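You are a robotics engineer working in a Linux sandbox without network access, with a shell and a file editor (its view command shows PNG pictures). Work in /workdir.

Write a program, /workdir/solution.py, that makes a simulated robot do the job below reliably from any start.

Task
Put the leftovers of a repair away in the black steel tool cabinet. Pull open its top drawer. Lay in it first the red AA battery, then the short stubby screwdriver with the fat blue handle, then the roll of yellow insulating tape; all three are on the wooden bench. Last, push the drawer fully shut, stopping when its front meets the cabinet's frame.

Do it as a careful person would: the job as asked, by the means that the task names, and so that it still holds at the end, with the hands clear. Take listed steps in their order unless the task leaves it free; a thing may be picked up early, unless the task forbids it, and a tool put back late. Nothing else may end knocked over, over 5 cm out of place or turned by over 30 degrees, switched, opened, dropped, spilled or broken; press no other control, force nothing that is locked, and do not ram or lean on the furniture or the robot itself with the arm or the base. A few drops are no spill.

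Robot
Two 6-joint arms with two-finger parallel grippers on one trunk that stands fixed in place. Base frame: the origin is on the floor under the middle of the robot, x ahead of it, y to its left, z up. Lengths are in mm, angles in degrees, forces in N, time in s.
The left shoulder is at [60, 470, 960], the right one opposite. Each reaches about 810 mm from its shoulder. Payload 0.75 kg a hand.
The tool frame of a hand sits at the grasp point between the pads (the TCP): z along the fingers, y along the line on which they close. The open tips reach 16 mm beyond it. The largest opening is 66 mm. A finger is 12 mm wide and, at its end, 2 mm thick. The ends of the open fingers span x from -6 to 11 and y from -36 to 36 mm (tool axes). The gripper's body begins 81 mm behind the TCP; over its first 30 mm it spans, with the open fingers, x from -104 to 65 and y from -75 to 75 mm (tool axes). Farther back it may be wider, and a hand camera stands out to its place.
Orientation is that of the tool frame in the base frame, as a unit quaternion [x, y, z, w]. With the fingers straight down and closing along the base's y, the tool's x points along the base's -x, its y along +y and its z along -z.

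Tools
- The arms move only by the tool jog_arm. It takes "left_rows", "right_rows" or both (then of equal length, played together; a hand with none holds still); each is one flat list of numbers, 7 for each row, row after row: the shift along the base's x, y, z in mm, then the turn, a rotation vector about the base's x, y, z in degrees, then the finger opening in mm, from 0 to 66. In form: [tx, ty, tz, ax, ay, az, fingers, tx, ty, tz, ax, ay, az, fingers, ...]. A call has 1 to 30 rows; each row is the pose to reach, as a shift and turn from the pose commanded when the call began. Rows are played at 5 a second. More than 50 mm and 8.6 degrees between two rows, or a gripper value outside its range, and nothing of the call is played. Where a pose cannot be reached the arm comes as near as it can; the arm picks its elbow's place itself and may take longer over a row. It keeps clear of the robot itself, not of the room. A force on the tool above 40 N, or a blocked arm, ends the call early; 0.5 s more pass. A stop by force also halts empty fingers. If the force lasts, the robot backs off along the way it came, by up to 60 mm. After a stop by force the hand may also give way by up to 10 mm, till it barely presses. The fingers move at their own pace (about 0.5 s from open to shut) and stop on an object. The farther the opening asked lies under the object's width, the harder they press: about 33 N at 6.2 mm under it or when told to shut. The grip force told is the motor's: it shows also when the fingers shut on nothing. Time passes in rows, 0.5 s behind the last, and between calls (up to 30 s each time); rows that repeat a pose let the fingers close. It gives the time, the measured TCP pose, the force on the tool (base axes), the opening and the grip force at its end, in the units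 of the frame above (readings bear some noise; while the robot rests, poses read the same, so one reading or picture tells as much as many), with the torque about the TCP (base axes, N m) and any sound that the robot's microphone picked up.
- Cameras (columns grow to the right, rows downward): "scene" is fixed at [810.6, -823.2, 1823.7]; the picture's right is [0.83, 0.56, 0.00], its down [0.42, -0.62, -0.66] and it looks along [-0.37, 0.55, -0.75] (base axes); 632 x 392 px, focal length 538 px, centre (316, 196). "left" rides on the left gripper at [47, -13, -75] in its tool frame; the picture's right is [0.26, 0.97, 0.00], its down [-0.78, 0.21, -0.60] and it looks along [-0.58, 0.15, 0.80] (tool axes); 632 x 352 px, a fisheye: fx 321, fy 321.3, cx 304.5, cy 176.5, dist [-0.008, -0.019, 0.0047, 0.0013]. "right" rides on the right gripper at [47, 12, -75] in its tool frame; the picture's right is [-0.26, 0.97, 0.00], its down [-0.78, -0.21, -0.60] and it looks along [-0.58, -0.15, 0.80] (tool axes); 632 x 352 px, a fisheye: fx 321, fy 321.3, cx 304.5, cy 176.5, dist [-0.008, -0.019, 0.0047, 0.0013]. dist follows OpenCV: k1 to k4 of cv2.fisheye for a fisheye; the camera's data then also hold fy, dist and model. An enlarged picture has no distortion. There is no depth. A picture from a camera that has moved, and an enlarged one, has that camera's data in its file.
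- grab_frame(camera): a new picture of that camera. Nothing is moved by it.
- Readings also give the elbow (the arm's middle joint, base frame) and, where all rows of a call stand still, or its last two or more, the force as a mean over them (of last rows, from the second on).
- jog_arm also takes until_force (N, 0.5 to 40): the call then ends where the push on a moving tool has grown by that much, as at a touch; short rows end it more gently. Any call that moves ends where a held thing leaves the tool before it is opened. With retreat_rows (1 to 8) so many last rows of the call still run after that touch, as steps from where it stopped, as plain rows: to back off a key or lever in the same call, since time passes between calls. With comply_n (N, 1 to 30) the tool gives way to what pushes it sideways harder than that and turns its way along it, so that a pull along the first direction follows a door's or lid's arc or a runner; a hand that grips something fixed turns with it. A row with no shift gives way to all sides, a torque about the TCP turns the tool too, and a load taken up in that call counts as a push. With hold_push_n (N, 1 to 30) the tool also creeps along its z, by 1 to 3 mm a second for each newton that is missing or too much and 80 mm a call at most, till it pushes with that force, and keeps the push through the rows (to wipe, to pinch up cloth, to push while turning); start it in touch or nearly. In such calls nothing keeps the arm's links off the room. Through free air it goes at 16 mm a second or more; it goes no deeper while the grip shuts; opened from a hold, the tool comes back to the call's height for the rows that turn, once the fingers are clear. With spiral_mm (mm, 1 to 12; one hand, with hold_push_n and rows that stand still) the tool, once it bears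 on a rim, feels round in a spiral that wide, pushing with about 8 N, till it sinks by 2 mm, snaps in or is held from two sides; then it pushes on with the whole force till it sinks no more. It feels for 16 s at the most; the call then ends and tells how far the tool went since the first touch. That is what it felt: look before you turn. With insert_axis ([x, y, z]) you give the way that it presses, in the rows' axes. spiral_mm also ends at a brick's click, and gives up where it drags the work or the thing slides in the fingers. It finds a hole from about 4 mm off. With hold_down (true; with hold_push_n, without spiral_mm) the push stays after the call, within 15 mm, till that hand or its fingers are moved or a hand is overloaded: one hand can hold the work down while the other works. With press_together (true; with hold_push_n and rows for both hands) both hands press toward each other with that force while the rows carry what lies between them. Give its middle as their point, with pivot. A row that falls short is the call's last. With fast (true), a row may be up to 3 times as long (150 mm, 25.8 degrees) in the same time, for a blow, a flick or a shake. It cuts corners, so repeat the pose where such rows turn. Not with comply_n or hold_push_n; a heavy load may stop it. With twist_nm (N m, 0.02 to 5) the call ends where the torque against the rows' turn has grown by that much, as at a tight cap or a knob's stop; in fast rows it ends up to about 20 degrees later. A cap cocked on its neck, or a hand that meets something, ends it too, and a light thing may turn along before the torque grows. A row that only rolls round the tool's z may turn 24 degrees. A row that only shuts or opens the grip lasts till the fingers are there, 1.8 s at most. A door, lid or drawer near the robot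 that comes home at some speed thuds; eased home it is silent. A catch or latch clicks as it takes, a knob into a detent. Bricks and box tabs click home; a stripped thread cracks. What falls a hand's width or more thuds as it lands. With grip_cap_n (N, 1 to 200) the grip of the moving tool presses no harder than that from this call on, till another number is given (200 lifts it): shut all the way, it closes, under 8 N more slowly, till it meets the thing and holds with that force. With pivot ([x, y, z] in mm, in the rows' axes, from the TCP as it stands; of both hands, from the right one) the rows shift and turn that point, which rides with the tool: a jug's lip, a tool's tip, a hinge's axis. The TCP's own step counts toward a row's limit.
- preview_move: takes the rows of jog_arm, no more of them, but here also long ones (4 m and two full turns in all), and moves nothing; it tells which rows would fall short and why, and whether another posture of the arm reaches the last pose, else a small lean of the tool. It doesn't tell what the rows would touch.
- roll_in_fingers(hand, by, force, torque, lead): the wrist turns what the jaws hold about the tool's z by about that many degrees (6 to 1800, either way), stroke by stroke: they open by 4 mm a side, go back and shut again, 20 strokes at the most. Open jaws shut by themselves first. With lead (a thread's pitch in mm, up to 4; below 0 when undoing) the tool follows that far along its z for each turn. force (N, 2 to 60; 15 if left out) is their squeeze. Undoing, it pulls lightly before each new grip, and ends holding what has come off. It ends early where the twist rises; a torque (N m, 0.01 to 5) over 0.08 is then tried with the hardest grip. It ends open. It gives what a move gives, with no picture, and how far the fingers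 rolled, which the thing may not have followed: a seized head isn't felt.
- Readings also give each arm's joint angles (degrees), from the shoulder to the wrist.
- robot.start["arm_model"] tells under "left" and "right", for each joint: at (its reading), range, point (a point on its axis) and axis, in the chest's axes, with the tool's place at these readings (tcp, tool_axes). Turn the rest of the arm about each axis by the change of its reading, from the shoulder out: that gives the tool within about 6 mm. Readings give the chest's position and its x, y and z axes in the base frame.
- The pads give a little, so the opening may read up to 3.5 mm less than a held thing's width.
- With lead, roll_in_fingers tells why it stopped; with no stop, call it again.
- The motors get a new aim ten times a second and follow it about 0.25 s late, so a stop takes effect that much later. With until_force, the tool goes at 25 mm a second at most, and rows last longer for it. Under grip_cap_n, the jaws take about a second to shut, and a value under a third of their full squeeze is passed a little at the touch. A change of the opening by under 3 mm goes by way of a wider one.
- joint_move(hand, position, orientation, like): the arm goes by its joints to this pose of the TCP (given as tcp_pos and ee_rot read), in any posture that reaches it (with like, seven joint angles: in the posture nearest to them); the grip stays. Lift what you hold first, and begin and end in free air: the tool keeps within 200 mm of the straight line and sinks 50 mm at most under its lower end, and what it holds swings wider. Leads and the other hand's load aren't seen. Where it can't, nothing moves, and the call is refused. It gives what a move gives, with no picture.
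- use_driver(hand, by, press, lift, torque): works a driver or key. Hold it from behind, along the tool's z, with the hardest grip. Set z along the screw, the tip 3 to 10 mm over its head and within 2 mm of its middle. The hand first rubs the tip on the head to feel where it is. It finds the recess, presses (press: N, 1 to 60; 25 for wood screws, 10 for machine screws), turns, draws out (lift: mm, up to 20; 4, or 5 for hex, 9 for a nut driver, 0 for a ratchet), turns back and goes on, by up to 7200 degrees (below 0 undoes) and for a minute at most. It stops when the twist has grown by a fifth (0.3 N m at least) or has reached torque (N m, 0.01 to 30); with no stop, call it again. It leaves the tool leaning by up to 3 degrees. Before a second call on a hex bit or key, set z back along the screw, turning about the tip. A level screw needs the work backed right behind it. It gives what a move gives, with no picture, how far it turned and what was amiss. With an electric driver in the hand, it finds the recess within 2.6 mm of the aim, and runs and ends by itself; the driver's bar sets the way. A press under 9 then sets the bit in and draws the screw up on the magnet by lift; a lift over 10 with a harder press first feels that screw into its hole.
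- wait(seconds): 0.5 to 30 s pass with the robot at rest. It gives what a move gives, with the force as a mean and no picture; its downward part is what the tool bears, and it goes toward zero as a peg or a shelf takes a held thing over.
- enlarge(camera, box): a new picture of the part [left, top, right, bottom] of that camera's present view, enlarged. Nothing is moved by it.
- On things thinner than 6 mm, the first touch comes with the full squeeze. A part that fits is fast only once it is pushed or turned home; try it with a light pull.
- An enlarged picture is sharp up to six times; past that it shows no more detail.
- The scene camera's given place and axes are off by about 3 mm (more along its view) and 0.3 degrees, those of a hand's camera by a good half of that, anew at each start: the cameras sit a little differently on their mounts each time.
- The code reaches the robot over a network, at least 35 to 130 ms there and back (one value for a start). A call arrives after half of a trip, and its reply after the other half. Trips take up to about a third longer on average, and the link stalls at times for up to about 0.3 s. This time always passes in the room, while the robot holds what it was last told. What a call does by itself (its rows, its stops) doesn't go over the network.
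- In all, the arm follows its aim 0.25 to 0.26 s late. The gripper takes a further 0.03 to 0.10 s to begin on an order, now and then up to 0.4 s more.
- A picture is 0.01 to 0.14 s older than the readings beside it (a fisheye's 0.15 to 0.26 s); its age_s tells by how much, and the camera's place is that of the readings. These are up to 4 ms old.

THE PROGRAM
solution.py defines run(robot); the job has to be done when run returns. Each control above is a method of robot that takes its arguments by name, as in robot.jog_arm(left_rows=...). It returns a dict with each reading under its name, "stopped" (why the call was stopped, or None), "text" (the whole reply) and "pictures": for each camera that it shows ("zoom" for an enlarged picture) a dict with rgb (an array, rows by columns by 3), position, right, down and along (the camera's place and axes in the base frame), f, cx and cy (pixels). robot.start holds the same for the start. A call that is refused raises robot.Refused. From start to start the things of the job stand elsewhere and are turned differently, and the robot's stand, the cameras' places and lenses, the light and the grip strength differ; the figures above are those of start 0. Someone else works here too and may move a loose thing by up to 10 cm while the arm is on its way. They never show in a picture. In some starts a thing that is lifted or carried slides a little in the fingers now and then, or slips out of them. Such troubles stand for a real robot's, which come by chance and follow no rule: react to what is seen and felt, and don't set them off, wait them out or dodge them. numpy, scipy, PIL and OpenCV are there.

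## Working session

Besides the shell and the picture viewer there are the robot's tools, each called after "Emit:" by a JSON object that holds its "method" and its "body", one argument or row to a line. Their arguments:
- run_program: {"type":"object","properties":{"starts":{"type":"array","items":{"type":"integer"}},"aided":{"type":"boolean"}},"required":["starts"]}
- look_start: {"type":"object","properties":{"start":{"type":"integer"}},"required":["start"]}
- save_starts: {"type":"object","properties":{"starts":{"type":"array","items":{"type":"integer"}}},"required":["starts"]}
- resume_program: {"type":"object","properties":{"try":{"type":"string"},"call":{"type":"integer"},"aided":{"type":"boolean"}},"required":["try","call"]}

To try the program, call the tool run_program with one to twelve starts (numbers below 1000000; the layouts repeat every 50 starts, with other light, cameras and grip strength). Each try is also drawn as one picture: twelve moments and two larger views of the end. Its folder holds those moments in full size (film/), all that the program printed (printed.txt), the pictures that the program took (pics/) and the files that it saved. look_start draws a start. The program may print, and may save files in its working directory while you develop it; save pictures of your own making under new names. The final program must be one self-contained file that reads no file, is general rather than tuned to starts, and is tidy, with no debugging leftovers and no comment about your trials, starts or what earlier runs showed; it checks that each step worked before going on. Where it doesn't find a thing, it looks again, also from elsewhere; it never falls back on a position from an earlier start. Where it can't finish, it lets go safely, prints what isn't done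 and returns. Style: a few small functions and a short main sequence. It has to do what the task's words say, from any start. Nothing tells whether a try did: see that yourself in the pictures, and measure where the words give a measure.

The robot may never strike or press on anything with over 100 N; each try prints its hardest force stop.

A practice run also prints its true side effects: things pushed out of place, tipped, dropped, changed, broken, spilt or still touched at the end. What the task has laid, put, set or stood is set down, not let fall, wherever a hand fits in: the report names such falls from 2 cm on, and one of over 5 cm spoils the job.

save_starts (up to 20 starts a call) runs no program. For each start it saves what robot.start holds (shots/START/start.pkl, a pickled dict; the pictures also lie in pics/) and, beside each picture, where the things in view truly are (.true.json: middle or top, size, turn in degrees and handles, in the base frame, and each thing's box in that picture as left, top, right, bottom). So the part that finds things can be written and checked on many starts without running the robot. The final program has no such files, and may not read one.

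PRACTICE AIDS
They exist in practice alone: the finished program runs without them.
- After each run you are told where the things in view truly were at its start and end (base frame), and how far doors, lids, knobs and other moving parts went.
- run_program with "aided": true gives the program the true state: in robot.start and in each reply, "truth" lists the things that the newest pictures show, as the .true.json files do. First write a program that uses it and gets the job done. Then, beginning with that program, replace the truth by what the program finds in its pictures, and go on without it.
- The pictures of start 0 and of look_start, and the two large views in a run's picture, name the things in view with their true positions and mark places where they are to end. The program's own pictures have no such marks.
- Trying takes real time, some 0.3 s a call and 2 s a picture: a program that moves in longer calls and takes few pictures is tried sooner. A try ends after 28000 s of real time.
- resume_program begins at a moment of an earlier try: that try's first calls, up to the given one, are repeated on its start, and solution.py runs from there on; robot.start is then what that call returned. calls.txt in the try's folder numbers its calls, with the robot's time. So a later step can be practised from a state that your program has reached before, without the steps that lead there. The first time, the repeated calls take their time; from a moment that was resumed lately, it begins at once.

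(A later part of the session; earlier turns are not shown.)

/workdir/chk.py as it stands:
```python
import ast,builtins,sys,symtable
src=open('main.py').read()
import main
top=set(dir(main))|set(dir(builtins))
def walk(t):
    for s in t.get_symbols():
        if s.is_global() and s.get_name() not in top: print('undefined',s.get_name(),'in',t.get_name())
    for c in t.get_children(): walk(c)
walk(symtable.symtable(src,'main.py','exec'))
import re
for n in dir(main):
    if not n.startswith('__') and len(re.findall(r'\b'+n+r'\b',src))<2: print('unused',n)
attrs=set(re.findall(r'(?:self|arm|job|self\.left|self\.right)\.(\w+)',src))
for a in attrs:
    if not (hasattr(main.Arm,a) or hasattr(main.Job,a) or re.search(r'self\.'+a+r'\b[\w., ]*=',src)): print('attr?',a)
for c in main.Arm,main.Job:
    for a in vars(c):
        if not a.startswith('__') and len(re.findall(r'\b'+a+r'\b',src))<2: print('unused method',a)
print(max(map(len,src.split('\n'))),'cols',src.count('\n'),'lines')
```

```bash
cd /workdir && n=$(grep -n "PICK.*False" runs/026_start100/log.txt | cut -d: -f1); sed -n $((n-22)),${n}p runs/026_start100/log.txt | tr -s ' ' | cut -c1-130; cat > solution.py <<'EOF'
def run(robot):
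    r=robot.grab_frame(camera='right')
    print([(t['centre'],t['yaw']) for t in r['truth'] if 'battery' in t['name']])
EOF
```

```text
[208 288s] jog r 3 [-31.1 -19.5 29. ] -> [332.9 15.7 950.1] F [-11 -19 -4] gap 65.9 q [59 0 76 2]
[211 289s] FIT . battery <(292, 3)> 857 240.01 -> (0.41,[391.5 89.9 852.7 241.3]) 
[211 289s] DETECT . battery 850 . 240.01 -> [391.5 89.9 852.7 241.3] TRUE [390.0, 84.0, 857.0] 61.0 tilt 39
[212 290s] jog r 3 [34.5 21.2 18.6] -> [366.5 38.3 950.4] F [13 21 1] gap 65.9 q [69 0 53 1]
[213 292s] jog r 3 [ -1.2 -2.8 -50.1] -> [365.5 36. 924.2] F [1 3 6] gap 65.9 q [73 0 48 1]
[213 292s] SETTLE right [365.1 32.5 921.4 58.7 0. 25. ] -> None off [-0.3 -0.3 -1. 0. -0. 0.3]
[213 292s] SIGHT . right battery [389. 71.8 856. 240. ] 850 -> ([391.5 89.9 852.7 241.3],[390.1 87.6 863.2 58.7 0. 25. ]) 
[214 293s] jog r 6 [ 22.9 56.8 -18.3] -> [388.6 90.5 897.4] F [-14 -24 -2] gap 36.0 q [49 -1 56 2]
[215 294s] jog r 1 [ 2.7 0.9 -4.2] -> [389.4 92.2 894.2] F [-15 -24 -2] gap 36.0 q [48 -1 56 2]
[216 295s] jog r 3 [ 1.1 -0.9 -15.2] -> [390.8 92.5 881.8] F [3 6 6] gap 36.0 q [50 0 54 1]
[216 295s] SETTLE right [390.1 87.6 875.2 58.7 0. 25. ] -> None off [-0. 0.7 2.6 0.2 0.2 0. ]
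[217 296s] jog r 1 [-1.9 0.2 -5.5] -> [390.2 91.5 876.3] F [2 4 6] gap 36.0 q [51 0 53 1]
[217 296s] SETTLE right [390.1 87.6 872.2 58.7 0. 25. ] -> None off [-0.6 -0.3 0.1 0.2 0.3 -0.1]
[218 297s] jog r 1 [-0.1 -0.1 -2.8] -> [390.3 91.9 873.9] F [3 5 5] gap 36.0 q [51 0 52 1]
[219 298s] jog r 1 [ 1.7 -1.6 -2.8] -> [390.5 91.5 872.6] F [ 7 14 12] gap 36.1 q [52 0 52 2]
[220 299s] jog r 1 [-0.6 -0.4 -2.7] -> [390.4 91.5 872.6] F [ 5 9 13] gap 36.1 q [52 0 51 2]
[221 299s] jog r 1 [-0.5 -0.5 -2.7] -> [390.3 91.4 872.6] F [ 5 12 14] gap 36.1 q [53 0 51 1]
[222 300s] jog r 1 [-0.5 -0.5 -2.7] -> [390.3 91.2 872.7] F [ 4 10 15] gap 36.1 q [54 0 50 1]
[222 300s] FEEL right (0,0,-22) 12 -> True at [389.6 87. 868.6 59.2 0.4 26.3] F [ 4.1 10.5 15.3]
[223 301s] jog r 1 [0.2 0.3 6.9] -> [389.8 90.7 872.7] F [-12 -19 1] gap 35.9 q [53 0 51 1]
[224 302s] jog r 3 [0. 0. 0.] -> [393.5 88.1 872.4] F [2 4 8] gap 0.0 q [53 0 51 0]
[224 302s] GRIP right 0 -> None 0.0 at [392.8 83.9 868.3]
[224 302s] PICK . right battery [390.1 87.6 863.2 58.7 0. 25. ] -> None False
```

Emit:
{"method": "resume_program", "body": {
  "try": "020_start14",
  "call": 237,
  "aided": true
}}

```text
start 14: the program ran to its end; ended at 333 s after 1 calls; force stops 1, the hardest at 40 N; side effects: none; picture: runs/027_start14/film.png
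truly, at the start (base frame, mm): top drawer cabinet drawer middle [737.0, -315.0, 751.0], slid to 0.0 (shut 0.0, open 435.0); aa battery middle [475.0, 94.0, 857.0], turned -36.0 degrees; stubby screwdriver middle [553.0, 208.0, 866.0], turned -146.0 degrees; insulating tape middle [683.0, 168.0, 859.0], turned -9.0 degrees
truly, at the end (base frame, mm): top drawer cabinet drawer middle [428.0, -315.0, 751.0], slid to 308.6 (shut 0.0, open 435.0); aa battery middle [464.0, 137.0, 857.0], turned -144.0 degrees; top drawer cabinet drawer inside top [518.0, -315.0, 738.0], turned -90.0 degrees; stubby screwdriver middle [553.0, 208.0, 866.0], turned -146.0 degrees; insulating tape middle [683.0, 168.0, 859.0], turned -9.0 degrees; precision screwdriver middle [398.0, -55.0, 744.0], turned -2.0 degrees; precision screwdriver middle [398.0, -95.0, 744.0], turned 0.0 degrees; precision screwdriver middle [398.0, -135.0, 744.0], turned 2.0 degrees; solder sucker plunger middle [698.0, 101.0, 865.0], slid to -0.0 (shut 0.0, open 36.0); joystick carton middle [786.0, 163.0, 866.0], turned -92.0 degrees; ring forceps middle [811.0, 88.0, 857.0], turned -90.0 degrees; solder sucker middle [808.0, 117.0, 865.0], turned -82.0 degrees; forceps arm middle [799.0, 69.0, 857.0], turned to 0.0 degrees (shut 0.0, open 32.0); tweezers middle [691.0, 432.0, 853.0], turned -90.0 degrees; tweezers leg middle [696.0, 430.0, 853.0], turned to -0.0 degrees (shut 0.0, open 4.0); controller front shell middle [789.0, 288.0, 871.0], turned -90.0 degrees
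truly, parts that move: top drawer cabinet drawer slides from 0 (shut) to 435 (open) mm: 0 at the start, 0 to 308.6 on the way, 308.6 at the end; solder sucker plunger slides from 0 (shut) to 36 (open) mm: -0 at the start, -0 to -0 on the way, -0 at the end; forceps arm turns from 0 (shut) to 32 (open) degrees: 0 at the start, 0 to 0 on the way, 0 at the end; tilt lock knob turns from 0 (shut) to 180 (open) degrees: 0 at the start, 0 to 0 on the way, 0 at the end; short jaw clamp screw turns from 0 (shut) to 63 (open) degrees: 1.5 at the start, 1.5 to 1.5 on the way, 1.5 at the end; short holder jaw slides from 0 (shut) to 1 (open) mm: 0 at the start, 0 to 0 on the way, 0 at the end; chip puller arm turns from 0 (shut) to 15 (open) degrees: -0 at the start, -0 to -0 on the way, -0 at the end; holder cradle turns from 0 (shut) to 40 (open) degrees: -0 at the start, -0 to -0 on the way, -0 at the end
[([464.0, 137.0, 857.0], -144.0)]
```

```bash
cd /workdir && cmp main.py tmp/main_v8.py && cp main.py solution.py && python3 chk.py; cmp main.py solution.py; wc -l solution.py; sed -n 1,520p solution.py
```

```text
unused run
118 cols 1006 lines
1006 solution.py
"""Put the battery, the stubby screwdriver and the tape away in the tool cabinet's top drawer.

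The right arm works the drawer, the left one looks and carries. Where the drawer lies beyond
the left arm's reach, it sets each thing down at the bench's corner for the right one to take on.

Units are mm, degrees and N.
A hand pose is (x, y, z, spin, roll, pitch): with no roll or pitch the fingers point down,
and spin is the heading of the hand's camera. A place is (x, y, z, heading).
"""
from contextlib import suppress
from dataclasses import dataclass
from itertools import combinations, cycle, product

import cv2
import numpy as np
from scipy.optimize import least_squares
from scipy.spatial import cKDTree
from scipy.spatial.transform import Rotation as Rot

# Furniture. The cabinet's frame lies on the floor under the middle of the shut pull's lip.
BENCH_TOP, CABINET_TOP, DRAWER_TOP, PULL_TOP, DRAWER_FLOOR = 850, 838, 800, 795, 738
PULL_DEPTH, PULL_HEIGHT, PULL_END = 32, 24, 292
DRAWER_FRONT, DRAWER_SIDE, DRAWER_TRAVEL = 50, 303, 415
BENCH_FRONT, BENCH_SIDE, CARRY_LEVEL = -198, 350, 920

# Robot. PLAY is how far each joint's aim leads it while it turns back, and forth.
UPPER_ARM, FOREARM, HAND, STRETCH, FAR, MOST_LEAN, TRUNK_FRONT = 305.9, 300, 200, 597, 722, 80, 175
PLAY = np.outer([-1, 1], [.12, 1.2, 0, 0, 0, 0])
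FINGERTIPS, CAMERA, OPEN = (2, 0, 16), (47, -13, -75), 66
TOUR = [(40, 0, 0), (20, 0, 15), (10, 15, 5), (0, 0, 0), (0, 0, 10), (-10, -15, 10), (0, 0, 25), (-35, 0, 5)]


class Unfinished(Exception):
    """A step of the job could not be done."""


class Stopped(Unfinished):
    """A move ended early."""


@dataclass(eq=False)
class Item:
    name: str
    colour: object  # tells its coloured pixels from red, green and blue
    rings: list     # its coloured skin: (place on axis, radius, normal's lean, how far turned away it surely shows)
    dip: float      # of its axis, as it lies
    spine: list     # its bulk: balls along its heading, as (place, radius)
    height: float   # of the gripped point over what it lies on
    width: float
    opening: float
    run_in: float   # how far the fingers come in level, where they only just fit round it


ITEMS = [
    Item("battery",
         lambda r, g, b: (r > 1.75 * g) & (r > 1.6 * b) & (r > g + 35) & (g - b < .2 * (r - b)),
         [(-19, 7.1, 0, 180), (19, 7.1, 0, 180)],
         0, [(-24, 7), (-12, 7), (0, 7), (12, 7), (24, 7)], 7, 14, 36, 0),
    Item("screwdriver",
         lambda r, g, b: (b > 1.22 * r) & (b > 1.13 * g) & (b > r + 15) & (g - r < .5 * (b - r)),
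         [(-20, 5, -80, 107), (-17.5, 12, -55, 107), (-12, 17.3, -30, 107),
          (20, 13.8, 0, 107), (29, 14, 20, 107), (31, 11, 85, 107)],
         4, [(-3, 18), (18, 15), (42, 4), (57, 4), (72, 4)], 17, 32, 58, 0),
    Item("tape",
         lambda r, g, b: (g > 50) & ((g - b) / g - abs(r - g) / np.maximum(r, g) > .25),
         [(-9.5, 31, 0, 180), (9.5, 31, 0, 180), (9.5, 31, 90, 0)],
         -90, [(0, 31)], 9.5, 61, OPEN, 28),
]


# ---------------------------------------------------------------- geometry

def unit(v):
    return v / np.linalg.norm(v, axis=-1, keepdims=True)


def wrap(angle):
    return (angle + 180) % 360 - 180


def askew(angle):
    """The angle between two lines whose headings differ by so much."""
    return wrap(2 * angle) / 2


def heading(v):
    return np.degrees(np.arctan2(v[..., 1], v[..., 0]))


def grid(*ranges):
    return np.stack(np.meshgrid(*ranges, indexing="ij"), -1).reshape(-1, len(ranges)).astype(float)


def turned(points, angle):
    """Points turned about the vertical; many angles give as many sets of points."""
    return np.asarray(points) @ Rot.from_euler("z", -angle, degrees=True).as_matrix()


def to_base(place, points):
    origin = place[:3] if place.ndim == 1 else place[:, None, :3]
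    return turned(points, place[..., 3]) + origin


def to_local(place, points):
    return turned(points - place[:3], -place[3])


def attitude(pose):
    return Rot.from_euler("ZXY", pose[..., 3:] * [1, 1, -1] + [0, 0, 180], degrees=True)


def backed_off(pose, back, up):
    return np.r_[to_base(pose, [-back, 0, up]), pose[3:]]


# ---------------------------------------------------------------- arms

class Arm:
    """Moves an arm by true poses, making up for its joints' offsets and play."""

    def __init__(self, robot, side):
        self.robot, self.side = robot, side
        self.mirror = np.array([1, 1 if side == "left" else -1, 1])
        self.shoulder = self.mirror * [60, 470, 960]
        self.offsets, self.lead, self.opening = np.zeros(6), np.zeros(6), OPEN
        self.read(robot.start)

    def read(self, reply):
        self.gap = reply[self.side + "_finger_gap"]
        self.force = np.array(reply[self.side + "_wrist_force"])
        self.joints = self.inverse(np.array(reply[self.side + "_tcp_pos"]),
                                   Rot.from_quat(reply[self.side + "_ee_rot"]), UPPER_ARM + FOREARM - .1)

    def forward(self, q):
        upper = Rot.from_euler("ZY", q[:2], degrees=True)
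        fore = upper * Rot.from_euler("Y", q[2] - 90, degrees=True)
        rot = fore * Rot.from_euler("XYX", q[3:], degrees=True) * Rot.from_euler("Y", np.pi / 2)
        links = upper.apply([0, 0, UPPER_ARM]) + fore.apply([FOREARM, 0, 0]) + rot.apply([0, 0, HAND])
        return self.shoulder + links, rot

    def wrist(self, position, rot):
        return position - rot.apply([0, 0, HAND]) - self.shoulder

    def inverse(self, position, rot, stretch=STRETCH):
        """Joint angles for one pose or many; beyond the arm's stretch, the nearest."""
        wrist = self.wrist(position, rot)
        far = np.minimum(np.linalg.norm(wrist, axis=-1), stretch)
        bend = np.arccos((far**2 - UPPER_ARM**2 - FOREARM**2) / (2 * UPPER_ARM * FOREARM))
        lean = np.arccos(unit(wrist)[..., 2]) - np.arcsin(FOREARM * np.sin(bend) / far)
        swing = np.radians(heading(wrist))
        fore = Rot.from_euler("ZY", np.stack([swing, lean + bend - np.pi / 2], -1))
        rest = (fore.inv() * rot * Rot.from_euler("Y", -np.pi / 2)).as_euler("XYX")
        return np.degrees(np.concatenate([np.stack([swing, lean, bend], -1), rest], -1))

    @property
    def pose(self):
        position, rot = self.forward(self.joints + self.offsets)
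        spin, roll, pitch = rot.as_euler("ZXY", degrees=True)
        return np.r_[position, self.joints[0] + wrap(spin - self.joints[0]), roll, wrap(180 - pitch)]

    def jog(self, rows):
        """Play the rows; gives why they were stopped, or None."""
        reply = self.robot.jog_arm(**{self.side + "_rows": np.ravel(rows).astype(float).tolist()})
        self.read(reply)
        stopped = "out of reach" if "out of reach" in reply["text"] else reply["stopped"]
        self.lead *= not stopped
        return stopped

    def step(self, way):
        return self.jog([[*way, 0, 0, 0, self.opening]])

    def follow(self, path):
        """Pass through true joint angles in one call; gives why it was stopped, or None."""
        before, rows = self.joints, []
        origin, facing = self.forward(before + self.lead)
        for joints in path - self.offsets:
            self.lead = np.clip(self.lead + 4 * (joints - before), *PLAY)
            position, rot = self.forward(joints + self.lead)
            rows.append([*position - origin, *(rot * facing.inv()).as_rotvec(degrees=True), self.opening])
            before = joints
        stopped = self.jog(rows)
        if not stopped:
            self.lead = np.clip(self.lead + before - self.joints, *PLAY)
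        return stopped

    def travel(self, path):
        """Follow a path to its end, or all but. Friction alone can stop the arm, but not twice in one place."""
        end, halt = self.forward(path[-1])[0], None
        while len(path):
            stopped = self.follow(path[:30])
            done = np.linalg.norm(path - self.joints - self.offsets, axis=1).argmin() if stopped else 30
            path = path[done:]
            if stopped == "out of reach" and len(path) < 4 and np.linalg.norm(end - self.pose[:3]) < 10:
                return
            if stopped and ("force" not in stopped or len(path) == halt):
                raise Stopped(f"the {self.side} arm was stopped ({stopped})")
            halt = len(path) if stopped else None

    def aim(self, poses):
        return self.inverse(poses[..., :3], attitude(poses))

    def swing(self, goal):
        """Go to the goal through free air, all joints turning evenly."""
        start, end = self.joints + self.offsets, self.aim(goal)
        marks = [self.forward(joints) for joints in np.linspace(start, end, 11)]
        count = 10 * max(max(np.linalg.norm(q - p) / 21, (s * r.inv()).magnitude() / .1)
                         for (p, r), (q, s) in zip(marks, marks[1:]))
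        self.travel(np.linspace(start, end, int(count) + 2)[1:])

    def move(self, goal, step=20):
        """Go to the goal on a straight line."""
        way = goal - self.pose
        count = max(np.linalg.norm(way[:3]) / step, np.abs(way[3:]).sum() / 5)
        self.travel(self.aim(np.linspace(self.pose, goal, int(count) + 2)[1:]))

    def nudge(self, goal):
        """A small move that leaves the shoulder, which sticks, where it is."""
        start = self.joints + self.offsets

        def misfit(free):
            position, rot = self.forward(np.insert(free, 1, start[1]))
            return np.r_[position - goal[:3], 1.3 * (rot * attitude(goal).inv()).as_rotvec(degrees=True)]

        self.follow(np.insert(least_squares(misfit, np.delete(start, 1)).x, 1, start[1])[None])

    def settle(self, goal, step=12):
        for _ in range(2):
            if abs(self.pose - goal).max() > 6:
                self.move(goal, step)
        for _ in range(2):
            miss = goal - self.pose
            if (abs(miss[:3]) > [1.2, 1.2, 3]).any():
                self.nudge(self.pose + np.clip(miss, -6, 6))

    def rise(self, level, step=15):
        goal = backed_off(self.pose, 0, level - self.pose[2])
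        for _ in range(2):
            if self.pose[2] < level - 8:
                self.move(goal, step)

    def stand_aside(self):
        self.rise(CARRY_LEVEL)
        self.swing(np.r_[self.shoulder + self.mirror * [280, 120, 70], 0, 0, 0])

    def grip(self, opening):
        self.opening = opening
        for _ in range(3):
            if not self.jog([[0, 0, 0, 0, 0, 0, opening]] * 3):
                break

    def holds(self, item):
        return self.opening == 0 and item.width - 7 < self.gap < min(item.width + 9, OPEN - 1.5)

    def release(self):
        """Open just enough to let go, and lift the hand off."""
        if self.opening == 0:
            self.grip(min(self.gap + 12, OPEN))
        self.rise(min(self.pose[2] + 35, CARRY_LEVEL), step=6)
        self.rise(CARRY_LEVEL)
        self.opening = OPEN

    def feel(self, way, limit=8, fine=False):
        """Creep along way till the hand stalls or the push on it grows by limit; False if neither happens."""
        start, along, gone, push = self.pose, unit(np.array(way, float)), [0], [self.force]
        step = 2.8 if fine else 1.5
        while gone[-1] < np.linalg.norm(way):
            if fine:
                self.nudge(start + np.r_[along * (gone[-1] + step), 0, 0, 0])
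            elif self.step(along * step):
                return True
            gone.append((self.pose - start)[:3] @ along)
            push.append(self.force)
            slowed = len(gone) > 2 and gone[-1] - gone[-3] < (step if fine else 1.6 * step)
            if len(gone) > 4 and gone[-1] - gone[-5] < step or slowed and (push[-5:][0] - push[-1]) @ along > limit:
                return True
        return False

    def touch_down(self, depth):
        """Feel downward for a surface and ease off it again."""
        touched = self.feel([0, 0, -depth], 12, fine=True)
        self.nudge(backed_off(self.pose, 0, 7 * touched))
        return touched

    def view(self, target, far, spin=0, roll=0, pitch=0):
        """Point the camera at a target from that far away, without stretching."""
        pose = np.r_[target, heading(target - self.shoulder) + spin, roll, pitch]
        pose[:3] -= attitude(pose).apply(self.mirror * (CAMERA + far * np.array([-.5, .14, .85])))
        wrist = self.wrist(pose[:3], attitude(pose))
        pose[:2] -= unit(wrist[:2]) * max(0, np.linalg.norm(wrist) - STRETCH + 40)
        self.opening = OPEN
        self.swing(pose)

    def mounted(self, picture, offsets):
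        """A picture of this hand, with its camera where those joint offsets put it."""
        position, rot = self.forward(picture["joints"] + offsets)
        eye, right, down, along = rot.apply(picture["mount"])
        return dict(picture, position=position + eye, right=right, down=down, along=along)

    def look(self, at=None, radius=0):
        self.read(self.robot.wait(seconds=.5))
        picture = photograph(self.robot, self.side)
        position, rot = self.forward(self.joints)
        mount = rot.inv().apply([picture["position"] - position, *axes(picture)])
        picture = self.mounted(dict(picture, joints=self.joints, mount=mount), self.offsets)
        return picture if at is None else enlarged(self.robot, self.side, picture, at, radius)


# ---------------------------------------------------------------- cameras

def photograph(robot, camera):
    return robot.grab_frame(camera=camera)["pictures"][camera]


def enlarged(robot, camera, picture, at, radius):
    """A sharper picture of what lies round a point in that camera's present picture."""
    size = np.array(picture["rgb"].shape[1::-1])
    half = max(30, picture["f"] * radius / np.linalg.norm(at - picture["position"]))
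    middle = np.clip(project(picture, at), 0, size)
    box = np.clip([middle - half, middle + half], 0, size).astype(int).ravel().tolist()
    zoom = robot.enlarge(camera=camera, box=box)["pictures"]["zoom"]
    return dict(zoom, **{key: picture[key] for key in ("position", "right", "down", "along")})


def axes(picture):
    return np.array([picture["right"], picture["down"], picture["along"]])


def lens(picture):
    """Angles off the camera's axis, and how many pixels from the centre they show."""
    angle = np.linspace(0, 1.4, 500)
    if "dist" in picture:
        return angle, picture["f"] * angle * np.polyval([*picture["dist"][::-1], 1], angle**2)
    return angle, picture["f"] * np.tan(angle)


def project(picture, points):
    ray = unit((points - picture["position"]) @ axes(picture).T)
    out = np.interp(np.arccos(ray[..., 2:]), *lens(picture))
    return unit(ray[..., :2] + 1e-9) * out + [picture["cx"] - .5, picture["cy"] - .5]


def rays(picture, pixels):
    off = np.reshape(pixels, (-1, 2)) - np.array([picture["cx"] - .5, picture["cy"] - .5]) + 1e-9
    angle = np.interp(np.linalg.norm(off, axis=1, keepdims=True), *lens(picture)[::-1])
    return np.c_[unit(off) * np.sin(angle), np.cos(angle)] @ axes(picture)


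def on_level(picture, ray, level):
    return picture["position"] + ray * (level - picture["position"][2]) / min(ray[2], -1e-3)


def past_fingers(picture, points):
    """Which points a hand's camera sees between or beyond its open fingers."""
    eye = picture["mount"][0]
    ray = (points - picture["position"]) @ axes(picture).T @ picture["mount"][1:]
    crossing = eye - ray * eye[0] / np.minimum(ray[..., :1], -1e-3)
    return (crossing[..., 2] > 30) | (abs(crossing[..., 1] - eye[1] / 4) < 23)


def colours(pictures, points):
    """The brightest colour that the pictures show at each point, or NaN where none shows it."""
    found = np.full(points.shape, np.nan)
    for picture in pictures:
        pixel = np.rint(project(picture, points)).astype(int)
        seen = ((pixel >= 0) & (pixel < picture["rgb"].shape[1::-1])).all(-1)
        if "mount" in picture:
            seen &= past_fingers(picture, points)
        smooth = cv2.GaussianBlur(picture["rgb"], (3, 3), .7)
        found[seen] = np.fmax(found[seen], smooth[pixel[seen][:, 1], pixel[seen][:, 0]])
    return found


# ---------------------------------------------------------------- finding things

def contrast(pictures, places, line, lights, darks):
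    """For each place, how much brighter one side of a line in its frame is than the other."""
    def shade(shift):
        return np.log(8 + colours(pictures, to_base(places, line + shift)).mean(-1))
    rise = np.min([shade(s) for s in lights], 0) - np.max([shade(s) for s in darks], 0)
    return np.nansum(np.tanh(rise), 1) / (np.isfinite(rise).sum(1) + len(line) / 4)


def pull_score(pictures, places, rim=True):
    """How well each place fits the bright pull with the dark cabinet behind it."""
    behind = rim & (pictures[0]["position"][0] > places[:, 0] + PULL_DEPTH)
    places = places + np.outer(np.where(behind, CABINET_TOP, DRAWER_TOP), [0, 0, 1, 0])
    return contrast(pictures, places, grid([PULL_DEPTH], range(-200, 281, 12), [0]),
                    [[-3, 0, 0]], grid([3, 28, 52], [0], [0]))


def side_score(pictures, places):
    """How well each place fits the pull's left end and the bench's edge beside the cabinet."""
    edge = grid(range(60, 300, 12), [BENCH_SIDE], [BENCH_TOP])
    end = grid(range(2, 26, 4), [PULL_END], [PULL_TOP])
    return (contrast(pictures, places, edge, grid([0], [4, 20], [0]), grid([0], [-4, -30, -70], [0]))
            + contrast(pictures, places, edge, [[0, 15, 0]], [[0, -25, 0]])
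            + contrast(pictures, places, end, [[0, -4, 0]], [[0, 4, 0]]) / 2)


def find_cabinet(pictures, near, span, turn):
    """The shut cabinet's place, within span and turn of near, or None."""
    place = near
    for share in (1, .3, .08):
        shifts, turns = np.linspace(-span, span, 161) * share, np.linspace(-turn, turn, 25) * share
        places = place + grid(shifts, [0], [0], turns)
        place = places[pull_score(pictures, places).argmax()]
        places = place + np.outer(shifts, np.r_[turned([0, 1, 0], place[3]), 0])
        place = places[side_score(pictures, places).argmax()]
    sure = pull_score(pictures, place[None]) > .22 and side_score(pictures, place[None]) > .4
    return place if sure else None


def find_drawer(pictures, cabinet, slide):
    """The place of the drawer that is about so far out, or None."""
    slides, turns = grid(slide + np.arange(-60, 60), cabinet[3] + np.arange(-3, 3, .3)).T
    places = np.c_[cabinet[:3] - slides[:, None] * turned([1, 0, 0], turns), turns]
    score = pull_score(pictures, places, rim=False)
    return places[score.argmax()] if score.max() > .25 else None


def find_pull(picture, cabinet, y):
    """The height at which a level hand sees the middle of the shut pull, about y along it, or None."""
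    heights = PULL_TOP - PULL_HEIGHT / 2 + np.arange(-30, 42)
    places, line = cabinet + np.outer(heights, [0, 0, 1, 0]), grid([0], y + np.arange(-40, 41, 3), [0])
    score = contrast([picture], places, line, grid([0], [0], [-7, 7]), grid([0], [0], [-30, -19, 19, 30]))
    return heights[score > .85 * score.max()].mean() if score.max() > .2 else None


def outlines(picture, item, level, allowed):
    """The rays round each group of patches in the item's colour that lie where allowed."""
    smooth = cv2.GaussianBlur(picture["rgb"].astype(np.float32), (3, 3), .7) + 1
    mask = item.colour(*cv2.split(smooth)).astype(np.uint8)
    patches = []
    for contour in cv2.findContours(mask, cv2.RETR_EXTERNAL, cv2.CHAIN_APPROX_NONE)[0]:
        outline = rays(picture, contour)
        spot = on_level(picture, outline.mean(0), level)
        scale = np.linalg.norm(spot - picture["position"]) / picture["f"]
        if len(contour) > 4 and (cv2.contourArea(contour) + len(contour) / 2) * scale**2 > 12 and allowed(spot):
            patches.append((spot, outline))
    link = np.ptp([ring[0] for ring in item.rings]) + 10
    groups = {tuple(i for i, (other, _) in enumerate(patches) if np.linalg.norm(other - spot) < link)
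              for spot, _ in patches}
    groups |= {pair for group in groups if len(group) < 6 for pair in combinations(group, 2)}
    return [np.vstack([patches[i][1] for i in group]) for group in groups if len(group) < 8]


def skin(item):
    """Points of the item's coloured skin, their normals, the way their end faces and when they show."""
    along, radius, lean, shows = np.repeat(item.rings, 60, 0).T
    angle, lean = np.radians(6 * np.arange(len(along))), np.radians(lean)
    ring = np.c_[np.cos(angle), np.sin(angle)]
    dip = Rot.from_euler("y", item.dip, degrees=True)
    return (dip.apply(np.c_[along, radius[:, None] * ring]),
            dip.apply(np.c_[np.sin(lean), np.cos(lean)[:, None] * ring]),
            dip.apply(np.outer(np.sign(along), [1, 0, 0])), -np.cos(np.radians(shows)))


def fit(picture, item, outline, level, known_heading):
    """Match the item's shape to an outline's extent in 24 directions; gives (misfit in mm, place)."""
    eye, view = picture["position"], unit(outline.mean(0))
    spot = on_level(picture, view, level)
    far = np.linalg.norm(spot - eye)
    across = Rot.from_rotvec(np.outer(np.arange(0, 360, 15), view), degrees=True).apply(
        unit(np.cross(view, picture["down"])))
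    points, normals, ends, shows = skin(item)

    def extent(ray):
        return far * (ray @ across.T) / (ray @ view)[:, None]

    def misfit(v):
        ray = to_base(v[:4], points) - eye
        averted = np.maximum(0, (turned(normals, v[3]) * unit(ray)).sum(1, keepdims=True))
        model = extent(ray) - 40 * averted + v[4] * far / picture["f"]
        sure = (turned(ends, v[3]) @ view <= shows) | (known_heading is None)
        astray = 0 if known_heading is None else askew(v[3] - known_heading)
        return np.r_[np.clip(seen, model[sure].max(0), model.max(0)) - seen,
                     .3 * (v[2] - level), .25 * astray, 1.5 * v[4]]

    seen = extent(outline).max(0)
    headings = range(0, 360, 60) if known_heading is None else [known_heading, known_heading + 180]
    best = min((least_squares(misfit, np.r_[spot, h, 0], max_nfev=25) for h in headings),
               key=lambda result: result.cost)
    return np.sqrt(best.cost / 12), best.x[:4]


def detect(picture, item, surface, allowed, known_heading=None):
    """The item's place on a surface, or None where no white balance of the picture shows it whole."""
    level, best = surface + item.height, (1.3 + item.width / 150, None)
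    known_heading = known_heading if len(item.spine) > 1 else 0
    for cool in 1, 1.12, 1.25, .88:
        balanced = dict(picture, rgb=picture["rgb"] * np.array([1 / cool, 1, cool]))
        for outline in outlines(balanced, item, level, allowed):
            best = min(best, fit(picture, item, outline, level, known_heading), key=lambda f: f[0])
        if best[0] < .7:
            break
    return best[1]


def around(place, radius):
    return lambda spot: np.linalg.norm(spot[:2] - place[:2]) < radius


def matches(views):
    """Features that two views share, as (one view's index, the other's, pixels, pixels)."""
    sift = cv2.SIFT_create(contrastThreshold=.02)
    features = [sift.detectAndCompute(cv2.cvtColor(view["rgb"], cv2.COLOR_RGB2GRAY), None) for view in views]
    for (i, (these, a)), (j, (those, b)) in combinations(enumerate(features), 2):
        found = cv2.BFMatcher().knnMatch(a, b, k=2) if min(len(these), len(those)) > 1 else []
        pairs = np.reshape([these[m.queryIdx].pt + those[m.trainIdx].pt
                            for m, rival in found if m.distance < .7 * rival.distance], (-1, 4))
        pairs = pairs[np.linalg.norm(pairs[:, :2] - pairs[:, 2:], axis=1) > 8]
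        yield i, j, pairs[:, :2], pairs[:, 2:]


def joint_offsets(arm, views, landmarks):
    """The arm's joint offsets that make its views agree with each other and with items on the bench."""
    shared, sightings = list(matches(views)), []
    for (i, view), (k, (item, place)) in product(enumerate(views), enumerate(landmarks.items())):
        seen = detect(view, item, BENCH_TOP, around(place, 60), place[3])
        if seen is not None:
```

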